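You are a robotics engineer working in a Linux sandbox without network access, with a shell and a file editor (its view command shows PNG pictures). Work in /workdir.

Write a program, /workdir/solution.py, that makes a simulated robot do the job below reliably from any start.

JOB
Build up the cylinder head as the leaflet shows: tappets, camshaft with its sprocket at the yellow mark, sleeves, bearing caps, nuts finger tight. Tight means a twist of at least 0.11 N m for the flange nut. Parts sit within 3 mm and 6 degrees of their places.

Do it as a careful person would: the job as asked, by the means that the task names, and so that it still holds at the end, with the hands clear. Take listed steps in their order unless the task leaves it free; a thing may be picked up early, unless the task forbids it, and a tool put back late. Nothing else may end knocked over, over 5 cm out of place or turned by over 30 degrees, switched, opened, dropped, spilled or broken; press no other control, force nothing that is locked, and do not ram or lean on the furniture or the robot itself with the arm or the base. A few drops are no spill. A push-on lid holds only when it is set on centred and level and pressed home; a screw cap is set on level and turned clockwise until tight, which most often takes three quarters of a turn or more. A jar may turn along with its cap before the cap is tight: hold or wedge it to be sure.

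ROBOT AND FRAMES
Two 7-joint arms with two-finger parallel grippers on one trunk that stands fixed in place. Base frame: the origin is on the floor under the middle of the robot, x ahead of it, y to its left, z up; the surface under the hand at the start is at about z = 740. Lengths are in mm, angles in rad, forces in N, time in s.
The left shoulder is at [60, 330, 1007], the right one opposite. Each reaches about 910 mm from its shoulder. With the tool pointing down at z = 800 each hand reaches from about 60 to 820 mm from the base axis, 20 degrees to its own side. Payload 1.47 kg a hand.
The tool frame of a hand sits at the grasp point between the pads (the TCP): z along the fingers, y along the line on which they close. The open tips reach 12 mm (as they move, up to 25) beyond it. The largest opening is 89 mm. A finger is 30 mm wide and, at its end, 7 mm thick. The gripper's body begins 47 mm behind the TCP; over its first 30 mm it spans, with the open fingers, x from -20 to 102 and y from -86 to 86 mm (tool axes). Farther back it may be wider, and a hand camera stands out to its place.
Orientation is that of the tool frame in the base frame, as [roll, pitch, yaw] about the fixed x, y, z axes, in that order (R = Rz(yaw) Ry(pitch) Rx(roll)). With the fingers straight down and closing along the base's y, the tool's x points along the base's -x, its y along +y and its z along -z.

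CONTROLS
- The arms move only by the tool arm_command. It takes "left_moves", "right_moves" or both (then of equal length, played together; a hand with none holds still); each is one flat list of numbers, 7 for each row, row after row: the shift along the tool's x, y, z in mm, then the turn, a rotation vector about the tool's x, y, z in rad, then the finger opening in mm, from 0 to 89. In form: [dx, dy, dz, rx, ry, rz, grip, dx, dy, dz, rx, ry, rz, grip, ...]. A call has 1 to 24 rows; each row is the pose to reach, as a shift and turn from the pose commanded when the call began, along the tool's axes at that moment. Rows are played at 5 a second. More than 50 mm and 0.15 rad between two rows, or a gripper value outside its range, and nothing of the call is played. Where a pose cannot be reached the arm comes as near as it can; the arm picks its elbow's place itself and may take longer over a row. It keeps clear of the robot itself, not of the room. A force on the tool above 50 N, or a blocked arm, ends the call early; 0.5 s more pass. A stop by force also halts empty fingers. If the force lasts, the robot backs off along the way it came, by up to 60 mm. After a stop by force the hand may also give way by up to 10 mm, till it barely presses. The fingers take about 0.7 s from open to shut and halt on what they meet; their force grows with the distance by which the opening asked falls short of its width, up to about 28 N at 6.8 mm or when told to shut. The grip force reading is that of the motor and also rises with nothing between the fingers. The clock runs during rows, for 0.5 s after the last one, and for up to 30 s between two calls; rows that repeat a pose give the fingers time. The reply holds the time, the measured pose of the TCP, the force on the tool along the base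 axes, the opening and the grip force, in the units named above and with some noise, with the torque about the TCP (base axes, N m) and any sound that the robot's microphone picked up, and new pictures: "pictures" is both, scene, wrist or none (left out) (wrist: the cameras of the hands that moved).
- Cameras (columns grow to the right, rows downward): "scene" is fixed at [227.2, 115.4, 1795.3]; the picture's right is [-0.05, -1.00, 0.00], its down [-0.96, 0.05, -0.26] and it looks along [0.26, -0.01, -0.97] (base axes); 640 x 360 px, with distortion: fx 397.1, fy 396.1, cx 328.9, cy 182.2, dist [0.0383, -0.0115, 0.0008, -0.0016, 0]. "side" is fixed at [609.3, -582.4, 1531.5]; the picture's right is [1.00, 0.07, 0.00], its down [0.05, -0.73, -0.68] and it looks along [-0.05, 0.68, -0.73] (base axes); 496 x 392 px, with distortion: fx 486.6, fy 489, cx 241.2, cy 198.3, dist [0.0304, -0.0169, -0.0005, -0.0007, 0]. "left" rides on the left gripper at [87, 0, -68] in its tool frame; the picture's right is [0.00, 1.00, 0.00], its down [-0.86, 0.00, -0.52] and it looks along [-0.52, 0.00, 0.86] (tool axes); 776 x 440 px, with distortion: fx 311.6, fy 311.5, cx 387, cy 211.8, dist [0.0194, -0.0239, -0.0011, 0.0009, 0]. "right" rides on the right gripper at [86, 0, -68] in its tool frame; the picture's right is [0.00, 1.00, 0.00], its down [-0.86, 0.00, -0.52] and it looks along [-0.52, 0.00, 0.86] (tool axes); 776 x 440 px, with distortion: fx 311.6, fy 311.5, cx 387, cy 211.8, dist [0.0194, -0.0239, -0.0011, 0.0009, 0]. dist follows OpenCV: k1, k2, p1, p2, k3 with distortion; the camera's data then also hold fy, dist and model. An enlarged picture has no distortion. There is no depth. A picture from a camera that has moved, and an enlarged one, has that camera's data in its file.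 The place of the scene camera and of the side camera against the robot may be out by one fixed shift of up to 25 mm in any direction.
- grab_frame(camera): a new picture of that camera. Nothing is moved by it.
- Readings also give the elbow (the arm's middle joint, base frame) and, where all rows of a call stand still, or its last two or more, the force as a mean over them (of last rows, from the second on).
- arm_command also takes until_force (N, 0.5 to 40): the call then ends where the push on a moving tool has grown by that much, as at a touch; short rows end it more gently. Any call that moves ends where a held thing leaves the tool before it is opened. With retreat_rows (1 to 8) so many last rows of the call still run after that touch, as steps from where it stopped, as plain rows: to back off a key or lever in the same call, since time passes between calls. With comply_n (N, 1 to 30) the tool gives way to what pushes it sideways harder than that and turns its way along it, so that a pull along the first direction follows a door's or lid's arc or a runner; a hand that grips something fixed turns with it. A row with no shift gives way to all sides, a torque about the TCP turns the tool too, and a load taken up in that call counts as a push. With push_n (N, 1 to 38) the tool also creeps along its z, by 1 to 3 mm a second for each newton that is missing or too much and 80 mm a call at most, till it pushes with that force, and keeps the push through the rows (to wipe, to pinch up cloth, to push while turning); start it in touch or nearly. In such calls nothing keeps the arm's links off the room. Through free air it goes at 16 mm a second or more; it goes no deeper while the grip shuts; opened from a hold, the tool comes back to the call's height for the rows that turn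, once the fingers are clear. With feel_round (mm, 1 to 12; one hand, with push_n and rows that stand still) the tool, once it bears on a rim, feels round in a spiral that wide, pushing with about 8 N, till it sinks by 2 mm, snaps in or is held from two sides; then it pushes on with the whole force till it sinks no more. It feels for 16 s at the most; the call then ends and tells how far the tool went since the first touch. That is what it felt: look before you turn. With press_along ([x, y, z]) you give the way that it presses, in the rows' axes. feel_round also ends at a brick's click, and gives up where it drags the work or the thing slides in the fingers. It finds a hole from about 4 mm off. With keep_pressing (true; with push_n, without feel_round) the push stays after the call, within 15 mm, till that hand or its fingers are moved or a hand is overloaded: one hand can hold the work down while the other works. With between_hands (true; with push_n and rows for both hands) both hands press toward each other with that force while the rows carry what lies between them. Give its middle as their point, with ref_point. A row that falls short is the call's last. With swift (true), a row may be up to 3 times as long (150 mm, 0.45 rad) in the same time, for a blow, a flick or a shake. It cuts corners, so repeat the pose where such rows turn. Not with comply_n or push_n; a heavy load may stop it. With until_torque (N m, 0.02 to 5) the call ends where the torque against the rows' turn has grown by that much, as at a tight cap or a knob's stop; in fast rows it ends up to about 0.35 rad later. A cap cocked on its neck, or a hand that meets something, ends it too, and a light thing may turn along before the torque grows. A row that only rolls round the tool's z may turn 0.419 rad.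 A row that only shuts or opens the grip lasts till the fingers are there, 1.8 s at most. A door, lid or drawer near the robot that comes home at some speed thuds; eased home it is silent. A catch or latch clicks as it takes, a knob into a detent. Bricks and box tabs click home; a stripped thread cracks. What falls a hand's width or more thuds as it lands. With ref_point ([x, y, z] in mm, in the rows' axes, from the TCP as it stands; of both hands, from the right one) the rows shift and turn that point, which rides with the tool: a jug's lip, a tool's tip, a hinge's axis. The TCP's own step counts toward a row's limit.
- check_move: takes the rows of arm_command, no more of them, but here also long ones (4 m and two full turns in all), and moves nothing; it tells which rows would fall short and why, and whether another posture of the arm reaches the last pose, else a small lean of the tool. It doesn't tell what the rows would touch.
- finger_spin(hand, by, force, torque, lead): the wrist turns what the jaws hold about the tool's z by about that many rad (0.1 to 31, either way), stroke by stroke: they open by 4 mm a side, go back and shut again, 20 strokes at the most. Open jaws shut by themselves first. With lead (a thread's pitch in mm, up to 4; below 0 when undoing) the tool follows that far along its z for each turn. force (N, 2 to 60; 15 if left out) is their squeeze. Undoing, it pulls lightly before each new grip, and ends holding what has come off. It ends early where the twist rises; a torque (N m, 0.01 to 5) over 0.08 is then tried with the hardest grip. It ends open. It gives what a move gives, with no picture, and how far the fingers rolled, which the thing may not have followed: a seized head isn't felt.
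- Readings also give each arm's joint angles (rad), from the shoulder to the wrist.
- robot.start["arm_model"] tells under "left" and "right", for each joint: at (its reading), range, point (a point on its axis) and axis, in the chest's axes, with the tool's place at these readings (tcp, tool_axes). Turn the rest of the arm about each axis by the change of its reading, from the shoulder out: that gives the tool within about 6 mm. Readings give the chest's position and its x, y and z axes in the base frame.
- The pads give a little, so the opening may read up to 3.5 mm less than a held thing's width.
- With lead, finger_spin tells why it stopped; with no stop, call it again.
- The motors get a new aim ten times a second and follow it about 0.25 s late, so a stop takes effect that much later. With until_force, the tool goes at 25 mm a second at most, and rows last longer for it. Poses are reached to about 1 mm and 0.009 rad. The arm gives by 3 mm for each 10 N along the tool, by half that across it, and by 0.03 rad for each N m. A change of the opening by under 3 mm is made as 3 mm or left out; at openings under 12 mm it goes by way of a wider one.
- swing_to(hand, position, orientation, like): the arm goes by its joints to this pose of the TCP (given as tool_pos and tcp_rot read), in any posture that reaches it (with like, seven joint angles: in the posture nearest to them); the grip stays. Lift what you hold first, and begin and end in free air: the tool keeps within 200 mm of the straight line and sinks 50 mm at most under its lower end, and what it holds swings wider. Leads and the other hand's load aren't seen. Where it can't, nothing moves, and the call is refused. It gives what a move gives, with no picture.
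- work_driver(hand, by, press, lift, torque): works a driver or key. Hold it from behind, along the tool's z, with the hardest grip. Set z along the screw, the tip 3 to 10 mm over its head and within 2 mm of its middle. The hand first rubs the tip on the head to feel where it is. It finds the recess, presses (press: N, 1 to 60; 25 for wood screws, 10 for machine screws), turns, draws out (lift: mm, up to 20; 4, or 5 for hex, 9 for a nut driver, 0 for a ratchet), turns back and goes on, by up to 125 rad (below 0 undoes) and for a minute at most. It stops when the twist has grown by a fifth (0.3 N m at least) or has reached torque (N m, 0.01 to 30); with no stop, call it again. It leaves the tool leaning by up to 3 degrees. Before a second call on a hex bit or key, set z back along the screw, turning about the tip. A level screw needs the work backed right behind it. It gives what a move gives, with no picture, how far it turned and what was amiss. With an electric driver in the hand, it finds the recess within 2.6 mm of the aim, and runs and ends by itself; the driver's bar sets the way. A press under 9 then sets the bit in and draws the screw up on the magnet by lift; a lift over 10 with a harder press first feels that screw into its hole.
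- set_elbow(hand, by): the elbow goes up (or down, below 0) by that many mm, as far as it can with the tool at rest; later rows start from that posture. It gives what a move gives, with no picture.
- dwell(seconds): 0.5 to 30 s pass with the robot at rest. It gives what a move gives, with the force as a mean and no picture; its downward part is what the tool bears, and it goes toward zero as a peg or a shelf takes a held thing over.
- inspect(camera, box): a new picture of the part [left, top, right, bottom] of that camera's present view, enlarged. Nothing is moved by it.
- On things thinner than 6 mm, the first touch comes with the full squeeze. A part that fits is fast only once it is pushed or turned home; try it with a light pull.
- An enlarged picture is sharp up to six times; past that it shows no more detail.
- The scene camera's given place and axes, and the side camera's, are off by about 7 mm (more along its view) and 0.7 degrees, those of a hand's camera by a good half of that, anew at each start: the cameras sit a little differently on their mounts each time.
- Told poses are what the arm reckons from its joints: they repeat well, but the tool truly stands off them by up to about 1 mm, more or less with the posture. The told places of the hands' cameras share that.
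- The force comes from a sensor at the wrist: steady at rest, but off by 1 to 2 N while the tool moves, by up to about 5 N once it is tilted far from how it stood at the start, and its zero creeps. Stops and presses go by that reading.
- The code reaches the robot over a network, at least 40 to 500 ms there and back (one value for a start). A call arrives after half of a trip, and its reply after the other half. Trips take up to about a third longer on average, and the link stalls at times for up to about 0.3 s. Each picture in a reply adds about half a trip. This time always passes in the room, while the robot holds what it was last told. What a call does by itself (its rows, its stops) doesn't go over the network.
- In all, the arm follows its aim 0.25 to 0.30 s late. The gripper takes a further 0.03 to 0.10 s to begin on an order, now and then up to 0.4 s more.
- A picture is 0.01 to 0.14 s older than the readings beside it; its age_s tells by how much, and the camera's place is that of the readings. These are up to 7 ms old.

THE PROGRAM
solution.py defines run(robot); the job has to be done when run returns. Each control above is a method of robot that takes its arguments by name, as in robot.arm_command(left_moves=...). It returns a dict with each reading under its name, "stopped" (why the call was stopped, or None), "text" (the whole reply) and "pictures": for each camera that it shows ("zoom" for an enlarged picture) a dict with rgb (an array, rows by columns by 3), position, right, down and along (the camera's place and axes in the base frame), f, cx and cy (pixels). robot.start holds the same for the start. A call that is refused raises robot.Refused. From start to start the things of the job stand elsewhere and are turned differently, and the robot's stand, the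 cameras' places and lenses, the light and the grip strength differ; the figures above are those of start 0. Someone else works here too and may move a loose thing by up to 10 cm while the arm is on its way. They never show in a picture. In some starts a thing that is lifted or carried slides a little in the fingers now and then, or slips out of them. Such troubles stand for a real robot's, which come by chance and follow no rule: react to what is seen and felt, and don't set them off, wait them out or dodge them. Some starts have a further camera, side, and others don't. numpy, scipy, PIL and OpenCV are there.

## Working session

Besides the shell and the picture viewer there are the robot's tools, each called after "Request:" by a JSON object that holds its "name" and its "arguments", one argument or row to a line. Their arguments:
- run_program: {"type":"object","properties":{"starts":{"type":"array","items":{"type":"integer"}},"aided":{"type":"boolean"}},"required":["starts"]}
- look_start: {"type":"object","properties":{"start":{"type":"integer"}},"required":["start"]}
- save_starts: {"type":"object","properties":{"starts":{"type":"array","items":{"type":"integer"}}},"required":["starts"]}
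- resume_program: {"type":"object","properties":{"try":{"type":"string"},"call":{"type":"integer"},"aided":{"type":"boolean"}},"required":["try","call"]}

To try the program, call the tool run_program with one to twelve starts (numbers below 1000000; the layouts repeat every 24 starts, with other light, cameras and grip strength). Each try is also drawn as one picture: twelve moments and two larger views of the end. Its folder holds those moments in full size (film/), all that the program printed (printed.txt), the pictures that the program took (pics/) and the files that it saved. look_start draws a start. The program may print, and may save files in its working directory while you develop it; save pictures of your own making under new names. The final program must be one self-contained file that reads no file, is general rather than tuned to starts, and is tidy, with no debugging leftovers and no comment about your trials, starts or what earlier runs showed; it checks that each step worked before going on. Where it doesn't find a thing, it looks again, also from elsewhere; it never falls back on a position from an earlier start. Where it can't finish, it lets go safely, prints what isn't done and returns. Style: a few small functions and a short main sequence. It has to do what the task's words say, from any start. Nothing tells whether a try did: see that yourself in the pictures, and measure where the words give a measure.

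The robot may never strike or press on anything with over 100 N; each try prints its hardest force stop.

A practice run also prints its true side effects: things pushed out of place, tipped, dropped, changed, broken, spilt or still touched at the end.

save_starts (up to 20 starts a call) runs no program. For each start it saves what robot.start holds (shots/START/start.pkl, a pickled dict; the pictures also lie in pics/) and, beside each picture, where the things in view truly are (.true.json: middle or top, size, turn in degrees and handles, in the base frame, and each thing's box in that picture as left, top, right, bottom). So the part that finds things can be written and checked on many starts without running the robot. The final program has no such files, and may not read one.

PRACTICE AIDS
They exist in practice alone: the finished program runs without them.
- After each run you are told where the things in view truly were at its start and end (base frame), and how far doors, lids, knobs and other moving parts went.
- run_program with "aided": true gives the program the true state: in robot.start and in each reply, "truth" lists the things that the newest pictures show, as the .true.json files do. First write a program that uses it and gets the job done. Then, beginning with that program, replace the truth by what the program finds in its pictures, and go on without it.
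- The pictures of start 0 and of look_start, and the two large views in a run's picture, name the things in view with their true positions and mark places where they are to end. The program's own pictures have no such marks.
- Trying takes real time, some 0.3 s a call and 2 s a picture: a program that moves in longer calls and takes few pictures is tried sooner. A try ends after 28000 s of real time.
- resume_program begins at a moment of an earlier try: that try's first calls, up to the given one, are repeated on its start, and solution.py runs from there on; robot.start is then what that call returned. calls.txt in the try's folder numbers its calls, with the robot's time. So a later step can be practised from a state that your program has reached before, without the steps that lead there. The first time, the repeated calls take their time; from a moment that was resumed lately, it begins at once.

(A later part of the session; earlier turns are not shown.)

```bash
cd /workdir; cat src/e_plan.py
```

```text
# ---------------------------------------------------------------- choosing how to hold a part

LEANS = np.radians([-22, -12, 0, 8, 15, 20, 25, 30, 35, 41])
FINELY = np.radians(np.arange(0, 360, 5))
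STROKE = np.pi / 3   # a nut is turned on by one flat at a time


@dataclass
class Grasp:
    pose: np.ndarray   # of the tool, in the part's frame
    width: float
    cost: float
    spare: float = 11.0   # how much wider the fingers are on their way down


@dataclass
class Handling:
    """How a kind of part is held, and how it goes onto its seat."""
    grasps: list
    pick_turns: list     # turns about the upright that leave the part the same
    seat_turns: list     # the same for its seat
    entry: float         # height above the seat at which it first meets the head
    drops: list          # heights above the seat at which it may be let go
    presses: list        # ways to set the finger tips on its top


def pinch(width, height, along, lean, yaw=0.0, cost=0.0):
    """The grasp that has the point `along` the edge of the finger tips at `height` on the part's axis."""
    return Grasp(frame(z=height) @ attitude(yaw, lean) @ frame(-along, 0, -tip_length(width)), width, cost + 12 * abs(lean - 0.15))


def pinches(width, height, along, yaws=(0.0,), cost=0.0):
    """Such grasps at every lean; the more the tool leans, the more `along` counts."""
    return [pinch(width, height, along * np.clip(lean / 0.3, -1, 1), lean, yaw, cost) for yaw in yaws for lean in LEANS]


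def tappet_grasps(width):
    return pinches(width, 17, -3) + pinches(width, 18, 8, cost=3) + pinches(width, 17, -9, cost=3) + pinches(width, 21, 8, cost=12)


def nut_grasps():
    """Just above the flange; the more the tool leans, the nearer to the pads' lower corner."""
    return [pinch(13, 4.3 + min(6, 15 - abs(along)) * abs(np.sin(lean)), along, lean)
            for lean, along in zip(LEANS, -13 * np.tanh(LEANS / 0.35))]


def lobe_grasps():
    """Across the lobe that is nearest to the camshaft's balance point, leaning round the shaft."""
    grasps, lobe = [], lobe_outline(0, np.radians(26))[:, :3]
    for yaw, lean in itertools.product((0, np.pi), LEANS):
        tool = frame(18, roll=lean) @ attitude(yaw)
        across = lobe @ tool[:3, 1]
        width = np.ptp(across)
        grasps.append(Grasp(tool @ frame(0, across.min() + width / 2, 14 - tip_length(width)), width, 12 * abs(lean - 0.15)))
    return grasps


def presses(height, width=0, alongs=(-13,)):
    """With the lowest corner of the shut fingers, or with their edges on both sides of a stud."""
    return [pinch(width, height, along, lean, cost=80 * lean) for lean in LEANS[LEANS >= 0] for along in alongs]


HANDLING = {
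    SMALL_TAPPET: Handling(tappet_grasps(28), ALL_ROUND, FINELY, 20, [2, 5, 8, 10], presses(28)),
    LARGE_TAPPET: Handling(tappet_grasps(33), ALL_ROUND, FINELY, 20, [2, 5, 8, 10], presses(28)),
    CAMSHAFT: Handling(lobe_grasps(), [0], [0], 16, [0], []),
    SLEEVE: Handling(pinches(12, 7, -8), ALL_ROUND, ALL_ROUND, 35, [8, 12, 16, 20], presses(16, 9, (-7, 0, 7))),
    CAP: Handling(pinches(19.7, 14.5, 8, (QUARTER, -QUARTER)) + pinches(71.7, 8, -4, (0, np.pi), 15),
                  [0], [0], 30, [0, 2, 3.5], presses(20)),
    NUT: Handling(nut_grasps(), np.arange(6) * STROKE, ALL_ROUND, 8, [0], []),
}


@lru_cache
def gripper_points(shut, wide):
    """Points on the fingers, as they sweep between two openings, and on the rest of the gripper."""
    fingers = [solid.skin(4.5) for solid in finger_solids(shut)[::4] + finger_solids(wide)]
    return np.vstack(fingers), np.vstack([solid.skin(10.0) for solid in body_solids(wide)])


def outskirts(cell, pose):
    """Where the gripper had better not go: the leaflet, which slopes up behind the work and this pose, and close to the engine."""
    y = apply(inv(cell.head), pose[:3, 3])[1]
    return [block(-900, 900, 0, 500, -500, 0).moved(cell.head @ frame(y=max(90, y + 25), roll=1.0)),
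            block(350, 900, -15, 500, 0, 150).moved(cell.head)]


def crowding_near(cell, pose, touching=np.inf):
    """A function that gives the cost of a tool pose near `pose`; `touching` is added where the gripper would touch."""
    beyond, solids = distance_to(outskirts(cell, pose)), cell.solids()
    close, near = (distance_to(within(reach, pose[:3, 3], solids)) for reach in (75, 150))

    def crowding(tool, shut, wide):
        fingers, body = (apply(tool, points) for points in gripper_points(shut, wide))
        room = close(fingers).min() - 1
        room = min(room, near(body).min() - 4) if room > -0.7 else room
        return 15 * np.exp(-room / 2) + 40 * (room < 0) + (max(0, -beyond(body).min()) if room > -0.7 else touching)

    return crowding


def strain(hand, tool):
    """A cost for working at this pose and coming down to it from above; infinite out of reach."""
    comfort = min(hand.comfort(tool), hand.comfort(raised(tool, CLEAR - tool[2, 3]))) if tool[2, 2] < -0.45 else -1
    twist = hand.winding(tool) ** 2 + 25 * (max(abs(hand.winding(tool)), abs(heading(tool))) > 2.3)
    failures = sum(apart(pose, tool) < 60 and norm((pose - tool)[:3, :3]) < 0.5 for pose in hand.shunned)
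    return np.inf if comfort < 0 else 20 * np.exp(-comfort / 15) + twist + 60 * (1 + tool[2, 2]) ** 2 + 10 * failures


def cheapest(options, extra):
    """Of (cost, choice) pairs, the one that is cheapest with the slowly computed `extra(choice)` added."""
    best = np.inf, None
    for cost, choice in sorted(options, key=lambda option: option[0]):
        if cost < best[0]:
            more, result = extra(choice)
            if cost + more < best[0]:
                best = cost + more, result
    return best


@dataclass
class Plan:
    hand: Hand
    part: Part
    grasp: Grasp
    start: np.ndarray   # the part's pose, turned so that the grasp fits it
    goal: np.ndarray    # the same where it is to go
    drop: float
    held: np.ndarray = None   # the part's pose in the tool's frame, once it is taken
    home: np.ndarray = None   # the tool's pose that has the part on its seat, once it is on the way there

    @property
    def on_bench(self):
        return self.goal[2, 3] < BENCH + 40


def plan_move(cell, part, goal, handling):
    """The easiest way to carry the part to the pose `goal` in one grasp, as (cost, plan)."""
    sweep = np.linspace(0, -STROKE, 4) if part.shape is NUT and goal[2, 3] > BENCH + 40 else [0]
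    here, there = (crowding_near(cell.without(part), pose) for pose in (part.pose, goal))

    def picking(hand, grasp):
        starts = [part.pose @ frame(yaw=turn) for turn in handling.pick_turns]
        return cheapest([(strain(hand, start @ grasp.pose), start) for start in starts],
                        lambda start: (here(start @ grasp.pose, grasp.width + 1, grasp.width + grasp.spare), start))

    def letting_go(grasp, seat):
        return cheapest([(drop / 2, drop) for drop in handling.drops], lambda drop: (max(
            there(raised(spun(seat, turn), drop) @ grasp.pose, grasp.width + 1, grasp.width + 7) for turn in sweep), (seat, drop)))

    def placing(hand, grasp):
        seats = [spun(goal, turn, part.shape.middle(goal)) for turn in handling.seat_turns]
        return cheapest([(max(strain(hand, spun(seat, turn) @ grasp.pose) for turn in sweep), seat) for seat in seats],
                        lambda seat: letting_go(grasp, seat))

    def carrying(choice):
        first, start = picking(*choice)
        second, end = placing(*choice) if start is not None else (np.inf, None)
        return first + second, end and Plan(choice[0], part, choice[1], start, *end)

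    return cheapest([(grasp.cost, (hand, grasp)) for hand in cell.hands for grasp in handling.grasps], carrying)


def free_places(cell, part):
    """A roomy place before each end of the head. They lie between places where parts stood, and so on the bench."""
    places = np.array([[*(a.pose + b.pose)[:2, 3] / 2, BENCH] for a, b in itertools.combinations(cell.found, 2)])
    x, y, _ = apply(inv(cell.head), places).T
    costs = 0.1 * abs(x) + 0.4 * abs(y + 170) - np.minimum(distance_to(cell.without(part).solids())(places + [0, 0, 10]), 70)
    return [places[np.argmin(costs + 1000 * (x * side < 0))] for side in (-1, 1)]


def plan_stopover(cell, part, goal):
    """The easiest first leg by way of a free place on the bench, where the part can be taken anew, as (cost, plan)."""
    handling = HANDLING[part.shape]
    turns = (0, -1, 1) if part.shape is CAP else (0,)
    stops = [frame(*place, heading(goal) + turn) for place in free_places(cell, part) for turn in turns]
    return cheapest([(plan_move(cell.without(part), Part(part.shape, stop), goal, handling)[0], stop) for stop in stops],
                    lambda stop: plan_move(cell, part, stop, replace(handling, drops=[0])))


@lru_cache
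def all_grasps(shape, slants=(0, QUARTER)):
    """From all sides, closing across the part or along its axis; a nut is taken by its flange."""
    bites = [(0, 10), (-8, 7), (8, 7), (-9.5, 5.5), (9.5, 5.5), (0, 4.5), (-11, 4), (11, 4), (0, 1.5),
             (-16, 4), (16, 4), (0, -3)]   # the last three need flat ends
    grasps = []
    for axes in [frame(roll=slant) for slant in slants] + [frame(yaw=QUARTER)] * (shape is CAP):
        across, ends = shape.edges[:, :3] @ axes[:3, 1], axes[2, 1] > 0.99
        middle = frame(z=1.5 if shape is NUT and axes[2, 1] == 0 else shape.face / 2) @ axes
        for lean, yaw in itertools.product(np.radians(range(-3, 357, 15)), (0, np.pi)):
            for rank, (along, depth) in enumerate(bites if ends else bites[:-3]):
                pose = middle @ attitude(yaw, lean) @ frame(-along, 0, depth - tip_length(np.ptp(across)))
                grasps.append(Grasp(pose, np.ptp(across), 3.0 * rank))
    return grasps


def plan_laying(cell, part, grasps, goals, turns=ALL_ROUND[::2], drops=(0, 4, 8, 12)):
    """The easiest way to lay the part down at one of the (cost, pose) goals, as (cost, plan)."""
    spins = [0] if part.shape is CAP else np.arctan2(part.pose[2, 1], part.pose[2, 0]) + ALL_ROUND[::2]
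    return cheapest([(cost + apart(goal, part.pose) / 20, goal) for cost, goal in goals], lambda goal: plan_move(
        cell, part, goal, Handling([grasp for grasp in grasps if (goal @ grasp.pose)[2, 2] < -0.5], spins, turns, 0, drops, [])))


def plan_standing(cell, part, places):
    """The same for setting it down so nearly upright that it rocks onto its foot. A sleeve stands on either end."""
    tilt, ends = 0.65 if part.shape is NUT else 0.4, (0, np.pi) if part.shape is SLEEVE else (0,)
    goals = [(8 * abs(way), part.shape.laid(frame(pitch=end + way * tilt), place))
             for way, end, place in itertools.product((0, 1, -1), ends, places)]
    grasps = all_grasps(part.shape, slants=(0,)) + (HANDLING[part.shape].grasps if part.upright else [])
    return plan_laying(cell, part, grasps, goals, drops=(0, 3, 6))


def plan_sidelong(cell, part, places):
    """The same for laying it on its side where it can be stood up next."""
    shape, goals = part.shape, []
    for place, turn, way in itertools.product(places, ALL_ROUND[::6], (1, -1) if shape is CAP else (1,)):
        level, steep = (shape.laid(frame(yaw=turn, pitch=way * tilt), place) for tilt in (1.8 if shape is NUT else QUARTER, 1.95))
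        cost, _ = plan_standing(cell.without(part), Part(shape, level), [place])
        goals += [(cost, level), (cost + 8, steep)]
    return plan_laying(cell, part, all_grasps(shape), goals, [0])


def cramped_grasp(cell, hand, part):
    """The firmest grasp that there is room for, at any angle and with the fingers barely open."""
    crowding = crowding_near(cell.without(part), part.pose, 200)

    def grasp_at(values):
        *angles, along, depth, spare = values
        axes = inv(part.pose) @ frame(*part.middle) @ attitude(*angles)
        x, y, z = apply(inv(axes), part.shape.edges[:, :3]).T
        padded, width = y[(abs(x - along) < 12) & (z < depth - 3)], np.ptp(y)
        looseness = width - np.ptp(padded) if len(padded) else width + abs(along) - depth / 2
        pose = axes @ frame(along, y.min() + width / 2, depth - tip_length(width))
        slant = np.sin(2 * np.arcsin(axes[2, 1]))
        return Grasp(pose, round(width), 60 * looseness + 100 * slant ** 2 + 100 * np.exp(-spare / 2), round(spare))

    def cost(values):
        grasp = grasp_at(values)
        tool = part.pose @ grasp.pose
        return grasp.cost + strain(hand, tool) + crowding(tool, grasp.width + 1, grasp.width + grasp.spare)

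    limits = [(-np.pi, np.pi), (-1, 1), (-0.6, 0.6), (-25, 25), (-12, 12), (2, 8)]
    return grasp_at(differential_evolution(cost, limits, strategy="rand1bin", maxiter=200, popsize=10, seed=0, polish=False).x)


def plan_fishing(cell, part, places):
    """The same for bringing it out of a tight spot just as it lies."""
    grasps = [grasp for grasp in (cramped_grasp(cell, hand, part) for hand in cell.hands) if grasp.cost < 300]
    handling = Handling(grasps, [0], ALL_ROUND, 0, [0, 4, 8, 12], [])
    return cheapest([(0, part.shape.laid(part.pose, place)) for place in places], lambda goal: plan_move(cell, part, goal, handling))


def plan_righting(cell, part):
    """Stand a fallen or hemmed-in part up on a free place, else lay it there on its side, else just bring it there."""
    places = free_places(cell, part)
    return plan_standing(cell, part, places)[1] or plan_sidelong(cell, part, places)[1] or plan_fishing(cell, part, places)[1]


def plan_clearing(cell, goal):
    """Move away a part that would be hard to get at under or behind the camshaft's sprocket."""
    overhang, later = distance_to(CAMSHAFT.placed(goal)), copy(cell)
    later.mounted = SEATS
    for part in (part for part in cell.loose if part.shape is not CAMSHAFT):
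        room = overhang(np.array([[*part.middle[:2], goal[2, 3]]]))[0]
        if room < 60 or room < 160 and plan_move(later, part, part.pose, HANDLING[part.shape])[0] > 80:
            plan = plan_stopover(cell, part, part.pose)[1]
            if plan and apart(plan.goal, part.pose) > 60:
                return plan


def choose(cell, seat):
    """The next move that brings a part to this seat or nearer to it."""
    search_for(cell, seat.shape)
    goal, parts = cell.head @ seat.pose, [part for part in cell.loose if part.shape is seat.shape]
    strays = [part for part in parts if not part.upright or part.pose[2, 3] > BENCH + 40]
    plan = plan_righting(cell, strays[0]) if strays else plan_clearing(cell, goal) if seat.shape is CAMSHAFT else None
    parts = [part for part in parts if part.upright]
    if parts and not plan:
        cost, plan = cheapest([(apart(part.pose, goal) / 50, part) for part in parts],
                              lambda part: plan_move(cell, part, goal, HANDLING[seat.shape]))
        if cost > 60 and seat.shape is not CAMSHAFT:
            _, plan = cheapest([(cost, None)] + [(15, part) for part in parts],
                               lambda part: plan_stopover(cell, part, goal) if part else (0, plan))
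            plan = plan or plan_righting(cell, parts[0])
    if not plan:
        raise Trouble(f"no {seat.shape.name} was found where it can be taken")
    return plan


def plan_way(cell, plan, goal):
    """The straight way to the tool pose `goal`, rising no more than the held part and the gripper need to pass."""
    width, start = plan.grasp.width, plan.hand.aim
    points = np.vstack([*gripper_points(width, width), *(solid.skin(6.0) for solid in plan.part.shape.placed(plan.held))])
    room = distance_to(cell.solids() + outskirts(cell, plan.start) + [post(3000, 0, BENCH + 28)])
    way, height = [], min(start[2, 3], goal[2, 3])
    for pose in [start] + plan.hand.line(start, goal, 14.0):
        while height < CRUISE and room(apply(raised(pose, height - pose[2, 3]), points)).min() < 8:
            height += 4
        way[-1:] = [raised(step, height - step[2, 3]) for step in way[-1:] + [pose]]
    return way


def plan_press(cell, seat):
    """The easiest way to set the finger tips on the seated part: a hand, and a grasp in the head's frame."""
    crowding = crowding_near(cell, cell.head @ seat.pose)
    grasps = [Grasp(seat.pose @ frame(yaw=turn) @ press.pose, press.width, press.cost)
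              for press in HANDLING[seat.shape].presses for turn in ALL_ROUND]
    options = [(grasp.cost + strain(hand, cell.head @ grasp.pose), (hand, grasp)) for hand in cell.hands for grasp in grasps]
    choice = cheapest(options, lambda c: (crowding(cell.head @ c[1].pose, c[1].width * 1.4, c[1].width * 2), c))[1]
    if not choice:
        raise Trouble(f"the {seat.shape.name} cannot be pressed home")
    return choice
```

```bash
cd /workdir; cat src/f_work.py src/g_main.py
```

```text
# ---------------------------------------------------------------- picking and placing

PINCHED = np.array([2, 1, 0.1, 0.005, 0.03, 0.01])    # how far a part can be from where the fingers took it, in tool axes
SLID = np.array([6, 1, 6, 0.005, 0.15, 0.01])         # the same once it has slid between the pads
ON_BENCH = np.array([2, 2, 1, 0.001, 0.001, 0.004])   # how far the head can be from where an arm reckons it
SEATED = np.array([0.25, 0.25, 5, 0.01, 0.01, 0.03])


def look_at(hand, shape, pose):
    size = norm(np.ptp(shape.edges[:, :3], axis=0))
    return hand.look(shape.middle(pose), min(250, 40 + 1.5 * size))


def holds(plan):
    return plan.hand.grip == 0 and -4 < plan.hand.gap - plan.grasp.width < 1.5


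def see_loose(cell, plan):
    """The part's exact pose, seen from just above it. One that was seen from two sides after a fall may be hidden now."""
    hand, part, known = plan.hand, plan.part, list(cell.loose)
    take_stock(hand, cell, Overhead(hand.look(), part.middle, 120))
    if cell.loose != known:
        raise Trouble("a part has been moved")
    cell.loose.remove(part)
    view = look_at(hand, part.shape, part.pose)
    pose, score = locate(view, part.shape, part.pose, 8, blockers=within(120, part.middle, cell.solids()))[0]
    if score > 0.38 and norm(to_twist(inv(part.pose) @ pose)[3:]) < 0.3:
        return pose @ inv(part.pose) @ plan.start
    if part in cell.found:
        raise Trouble(f"the {part.shape.name} is no longer where it was")
    return plan.start


def reach_down(plan, height, step):
    if plan.hand.feel(raised(plan.start @ plan.grasp.pose, height), step=step):
        raise Trouble(f"the hand met something above the {plan.part.shape.name}")


def pick(cell, plan):
    """Take the part and lift it."""
    hand, grasp, tool = plan.hand, plan.grasp, plan.start @ plan.grasp.pose
    hand.grip = grasp.width + grasp.spare
    hand.travel(raised(tool, max(45, CLEAR - tool[2, 3])))
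    reach_down(plan, 40, 5.0)
    plan.start = see_loose(cell, plan)
    reach_down(plan, 25, 5.0)
    hand.settle(hand.aim)
    reach_down(plan, 0, 2.5)
    hand.set_grip(0)
    if hand.gap > 8 and plan.on_bench:   # a part that is only laid aside may turn in the closing fingers
        plan.grasp = replace(grasp, width=hand.gap)
    if not holds(plan):
        raise Trouble(f"the fingers missed the {plan.part.shape.name}")
    plan.held = inv(hand.pose) @ plan.start
    hand.move(raised(hand.aim, 20), step=7.0)


def carry(cell, plan, goal):
    """Bring the tool to this pose, keeping the held part low where the arm can."""
    hand, way = plan.hand, plan_way(cell, plan, goal)
    if all(hand.comfort(step) > -2 for step in way):
        hand.move(*way, goal, step=20.0)
    else:
        hand.travel(goal, 20.0)


def see_held(plan):
    """Measure how the part sits in the fingers now."""
    hand, shape = plan.hand, plan.part.shape
    view = look_at(hand, shape, hand.pose @ plan.held)
    guess, pads = hand.pose @ plan.held, hand.pose @ frame(z=20)
    still, still_score = refine(view, shape, guess, PINCHED, 1.5, axes=pads)
    slid, slid_score = refine(view, shape, refine(view, shape, guess, SLID, 4.0, axes=pads)[0], SLID, 1.0, axes=pads)
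    doubt = max(0.1, 0.05 * abs(apart(slid, view.pose) - apart(still, view.pose)))   # a picture tells little about depth
    pose, score = (slid, slid_score) if slid_score > still_score + doubt and apart(slid, still) > 1.5 else (still, still_score)
    if score < (0.25 if shape is NUT else 0.38) or not holds(plan):
        raise Trouble(f"the {shape.name} is not in the fingers as it was taken")
    plan.held = inv(hand.pose) @ pose


def see_head(cell, hand, view, blockers):
    """The head's pose in this picture, which takes out the arm's and the camera's own errors."""
    pose, score = refine(view, HEAD, hand.head, ON_BENCH, 2.0, cell.built(hand.head) + blockers)
    return pose if score > 0.4 else hand.head


def lower(plan):
    """Lower the part onto its seat until it may be let go; tells whether it went that far."""
    hand, release = plan.hand, plan.home[2, 3] + plan.drop
    hand.feel(raised(plan.home, plan.drop))
    if hand.pose[2, 3] > release + 1.5 and holds(plan):
        hand.feel_round()
    if hand.pose[2, 3] < release - 1.5:
        hand.move(raised(hand.aim, release - hand.aim[2, 3]), step=5.0)
    return hand.pose[2, 3] < release + 1.5 and holds(plan)


def insert(cell, plan):
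    """Line the part up over its seat and bring it on."""
    hand, shape = plan.hand, plan.part.shape
    seat, entry = inv(cell.head) @ plan.goal, HANDLING[shape].entry
    plan.home = hand.head @ seat @ inv(plan.held)
    carry(cell, plan, raised(plan.home, entry + 10))
    for _ in range(3):
        see_held(plan)
        head = see_head(cell, hand, hand.look(apply(plan.goal, [0, 0, entry]), 220), shape.placed(hand.pose @ plan.held))
        plan.home = head @ seat @ inv(plan.held)
        hand.settle(raised(plan.home, entry + 3))
        if start_thread(plan) if shape is NUT else lower(plan):
            return
        above = raised(plan.home, entry + 10)
        hand.move(raised(hand.aim, (above - hand.aim)[2, 3]), above, step=7.0)
    raise Trouble(f"the {shape.name} does not go onto its seat")


def let_go(plan):
    plan.hand.set_grip(plan.grasp.width + 7)
    plan.hand.move(raised(plan.hand.aim, 45), step=10.0)


def take_anew(cell, plan, height):
    """Grip the part again where it stands this high above its seat."""
    cell.clear_for(plan.hand).grip = plan.grasp.width + 9
    plan.hand.travel(raised(plan.home, height + 25))
    plan.hand.feel(raised(plan.home, height))
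    plan.hand.set_grip(0)


def set_down(cell, plan):
    """Put the part down at its goal on the bench if it is still held, and open the fingers."""
    try:
        if plan.held is not None and holds(plan):
            tool = plan.goal @ inv(plan.held)
            carry(cell, plan, raised(tool, 25))
            for force in 3.0, 5.0, 7.0:
                if plan.hand.pose[2, 3] > tool[2, 3] + 7:
                    plan.hand.feel(raised(tool, -8), force, 1.5)
    except Trouble:
        if holds(plan):
            raise
    let_go(plan)


def see_seated(cell, seat, likeness=0.45):
    """How far the part stands above its seat, as seen from here or else from either side; infinite if it is not there."""
    hand, shape = cell.at_work, seat.shape
    for side in 0, -120, 120:
        if side:
            hand, poses = vantage(cell, [apply(cell.head, [seat.pose[0, 3] + side, -30, 330])], 0.54)
            hand.travel(poses[0])
        view = hand.look(apply(hand.head @ seat.pose, [0, 0, shape.face]), 250 if shape is CAMSHAFT else 150)
        head = see_head(cell, hand, view, shape.placed(hand.head @ seat.pose))
        blockers = HEAD.placed(head) + cell.built(head)
        guesses = [head @ seat.pose @ frame(z=z, yaw=turn) for z in (0, 4, 8, 14) for turn in (NUT.turns if shape is NUT else [0])]
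        pose, score = max((refine(view, shape, guess, SEATED, 1.5, blockers) for guess in guesses), key=lambda fit: fit[1])
        if score > likeness:
            return (pose - head @ seat.pose)[2, 3]
    return np.inf


def drop_anew(hand, tool, stud):
    """Lift a sleeve that has caught on the lip of its bore, turn it a little and let it fall again."""
    wide, lifted = hand.grip, raised(tool, 10)
    hand.feel(tool)
    hand.set_grip(0)
    hand.move(lifted, max((spun(lifted, turn, stud) for turn in (-0.3, 0.3)), key=hand.comfort), step=3.0)
    hand.set_grip(wide)


def press_home(cell, seat):
    """Press on the part with the finger tips. Gives how far it is then felt or seen to stand above its seat."""
    hand, grasp = plan_press(cell, seat)
    cell.clear_for(hand).grip = 2 * grasp.width
    hand.travel(raised(hand.head @ grasp.pose, 35))
    view = hand.look(apply(hand.head @ seat.pose, [0, 0, 0]), 220)
    head = see_head(cell, hand, view, seat.shape.placed(hand.head @ seat.pose))
    tool = head @ grasp.pose
    hand.settle(raised(tool, 25))
    hand.feel(raised(tool, 9))
    hand.set_grip(grasp.width)
    hand.feel(raised(tool, -1))
    for force in 22, 28, 33, 38:
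        hand.bear_down(force, tool[2, 3] - 3)
        felt = (hand.pose - tool)[2, 3]
        if felt < 0.8 or hand.gap > grasp.width + 1.7:
            break
    hand.play(hand.line(hand.aim, hand.pose, 6.0))
    hand.set_grip(2 * grasp.width)
    if seat.shape is SLEEVE and felt > 3:
        drop_anew(hand, tool, (head @ seat.pose)[:3, 3])
    hand.move(raised(hand.aim, 40), step=10.0)
    return max(felt - 0.6, see_seated(cell, seat))


# ---------------------------------------------------------------- turning a nut

PITCH = 1.25
TIGHT = 0.12   # N m beyond what the free thread takes


class Turning:
    """A hand on a nut that is on its stud. Angles count clockwise from where a stroke begins."""

    def __init__(self, plan):
        self.hand, self.grasp = plan.hand, inv(plan.held)
        self.nut = raised(plan.home @ plan.held, (self.hand.aim - plan.home)[2, 3])

    @property
    def angle(self):
        return -heading(inv(self.nut) @ self.hand.aim @ inv(self.grasp))

    def path(self, angle, push=0.0):
        angles = np.linspace(self.angle, angle, 2 + int(abs(angle - self.angle) / 0.135))[1:]
        return [raised(self.nut, -push - PITCH * a / (2 * np.pi)) @ frame(yaw=-a) @ self.grasp for a in angles]

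    def turn(self, by, push=0.0, **options):
        """Turn on, at most to the end of the stroke; tells whether that was stopped."""
        if self.angle > STROKE - 0.03:
            self.grip_anew()
        stopped = self.hand.play(self.path(min(STROKE, self.angle + by), push), **options)
        return stopped

    def grip_anew(self):
        """Open, go back by one flat and shut again."""
        self.nut = raised(self.nut, -PITCH / 6)
        back = self.path(0.0)
        stopped = self.hand.play([self.hand.aim] + back + back[-1:] * 2, [22.0] * (len(back) + 2) + [0.0])
        if stopped or not 10 < self.hand.gap < 15.5:
            raise Trouble("the fingers lost the nut")

    def twist(self):
        """The torque on the tool about the stud."""
        lever = (self.hand.pose - self.nut)[:3, 3] / 1000
        return self.hand.reading("torque")[2] + np.cross(lever, self.hand.reading("wrist_force"))[2]

    def idle_twist(self):
        """What the twist reads with the fingers off the nut, since the sensor's zero creeps."""
        readings = []
        for _ in range(3):
            self.hand.set_grip(22)
            readings.append(self.twist())
        self.hand.set_grip(0)
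        return np.mean(readings)


def start_thread(plan):
    """Set the nut on its stud and turn it by one flat; tells whether it then holds against a light pull."""
    hand = plan.hand
    if not hand.feel(raised(plan.home, 1), 4.0, 1.5):
        return False
    Turning(plan).turn(STROKE, push=3.0)
    resting = raised(hand.aim, 3.3)
    hand.play([resting] + [raised(resting, 4)] * 3)
    caught = (hand.pose - resting)[2, 3] < 1.5 and holds(plan)
    if caught:
        hand.play([resting] * 2)
    return caught


def screw_down(plan):
    """Run the started nut down and tighten it; tells whether the twist was reached."""
    hand, turning = plan.hand, Turning(plan)
    free = [(turning.idle_twist(), 13.0)] * 3
    for _ in range(55):
        snug = turning.turn(STROKE, until_torque=0.15)
        twist, gap = np.median(free, axis=0)
        free.append((turning.twist(), hand.gap))
        if snug or turning.twist() > twist + 0.08:
            twists = []
            for _ in range(5):
                turning.turn(np.radians(4))
                twists.append(turning.twist() - twist)
            if np.mean(twists[2:]) > TIGHT or hand.gap > gap + 0.9:
                return np.mean(twists[2:]) > TIGHT
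    return False


def tighten(cell, seat, plan):
    """Screw the nut down, taking it anew until it is tight and home. Gives how far it then stands above its seat."""
    for _ in range(5):
        try:
            tight = holds(plan) and screw_down(plan)
        except Trouble:
            tight = False
        felt = (plan.hand.pose - plan.home)[2, 3] if tight else np.inf
        let_go(plan)
        height = min(felt, see_seated(cell, seat))
        if height == np.inf or tight and height < 3:
            return height
        take_anew(cell, plan, min(height, HANDLING[NUT].entry))
    raise Trouble("the nut does not get tight")


# ---------------------------------------------------------------- one part from the bench to its seat

def fetch(cell, seat):
    """Bring a part onto the seat; after a step that failed, look about and begin again."""
    for _ in range(14):
        plan = choose(cell, seat)
        cell.clear_for(plan.hand).park()
        try:
            pick(cell, plan)
            if not plan.on_bench:
                insert(cell, plan)
                return plan
        except Trouble:
            plan.goal = plan.start
            plan.hand.shunned.append(plan.hand.aim)
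        slipped = plan.home is not None and not holds(plan) and norm((plan.hand.pose - plan.home)[:2, 3]) < 40
        set_down(cell, plan)
        if slipped and see_seated(cell, seat, 0.58) < HANDLING[seat.shape].entry + 2:
            return plan
        search_for(cell, plan.part.shape, [plan.part.shape.middle(plan.goal)])
    raise Trouble(f"no {seat.shape.name} could be brought onto its seat")


def bring_home(cell, seat, plan):
    """Let the part go and help it down if need be. Gives how far it then stands above its seat."""
    let_go(plan)
    height = np.inf if seat.shape is SLEEVE else see_seated(cell, seat)
    for _ in range(4):
        if 4 < height < 30 and seat.shape is CAP:
            take_anew(cell, plan, height)
            plan.hand.feel_round()
            let_go(plan)
            height = see_seated(cell, seat)
        if height > 1.2 and HANDLING[seat.shape].presses:
            height = press_home(cell, seat)
    return height


def mount(cell, seat):
    """Fit a part on the seat; where it is then not found there, look for it and begin again."""
    for _ in range(4):
        plan = fetch(cell, seat)
        height = (tighten if seat.shape is NUT else bring_home)(cell, seat, plan)
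        if height < np.inf:
            break
        search_for(cell, seat.shape, [seat.shape.middle(plan.goal)])
    if height > 3:
        raise Trouble(f"the {seat.shape.name} is not home")
    cell.mounted.append(seat)

# ---------------------------------------------------------------- the job

def get_ready(cell):
    for hand in cell.hands:
        hand.swing_to_rest()
    cell.head = find_head(cell.hands[1])
    for hand in cell.hands[::-1]:
        calibrate(cell.clear_for(hand), cell.head)
    cell.head = cell.hands[0].head


def withdraw(hand):
    """Put down what is still held, right below, and take the hand away."""
    if hand.gap > hand.grip + 3:
        hand.feel(raised(hand.aim, BENCH + 20 - hand.aim[2, 3]), 4.0)
    hand.set_grip(hand.gap + 7)
    hand.park()


def run(robot):
    cell = Cell(robot)
    try:
        get_ready(cell)
        survey(cell)
        for seat in SEATS:
            mount(cell, seat)
            if seat.shape is CAMSHAFT:
                survey(cell)
    except Trouble as trouble:
        print(f"Stopped: {trouble}. Not done:", ", ".join(seat.shape.name for seat in SEATS[len(cell.mounted):]))
    for hand in cell.hands:
        try:
            withdraw(hand)
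        except Trouble as trouble:
            print(f"The {hand.side} hand is not clear: {trouble}")
```

```bash
cd /workdir; cp solution.py bak/solution_050.py; rm -rf bak/src_050; cp -r src bak/src_050; grep -c DEBUG solution.py
```

```text
0
```

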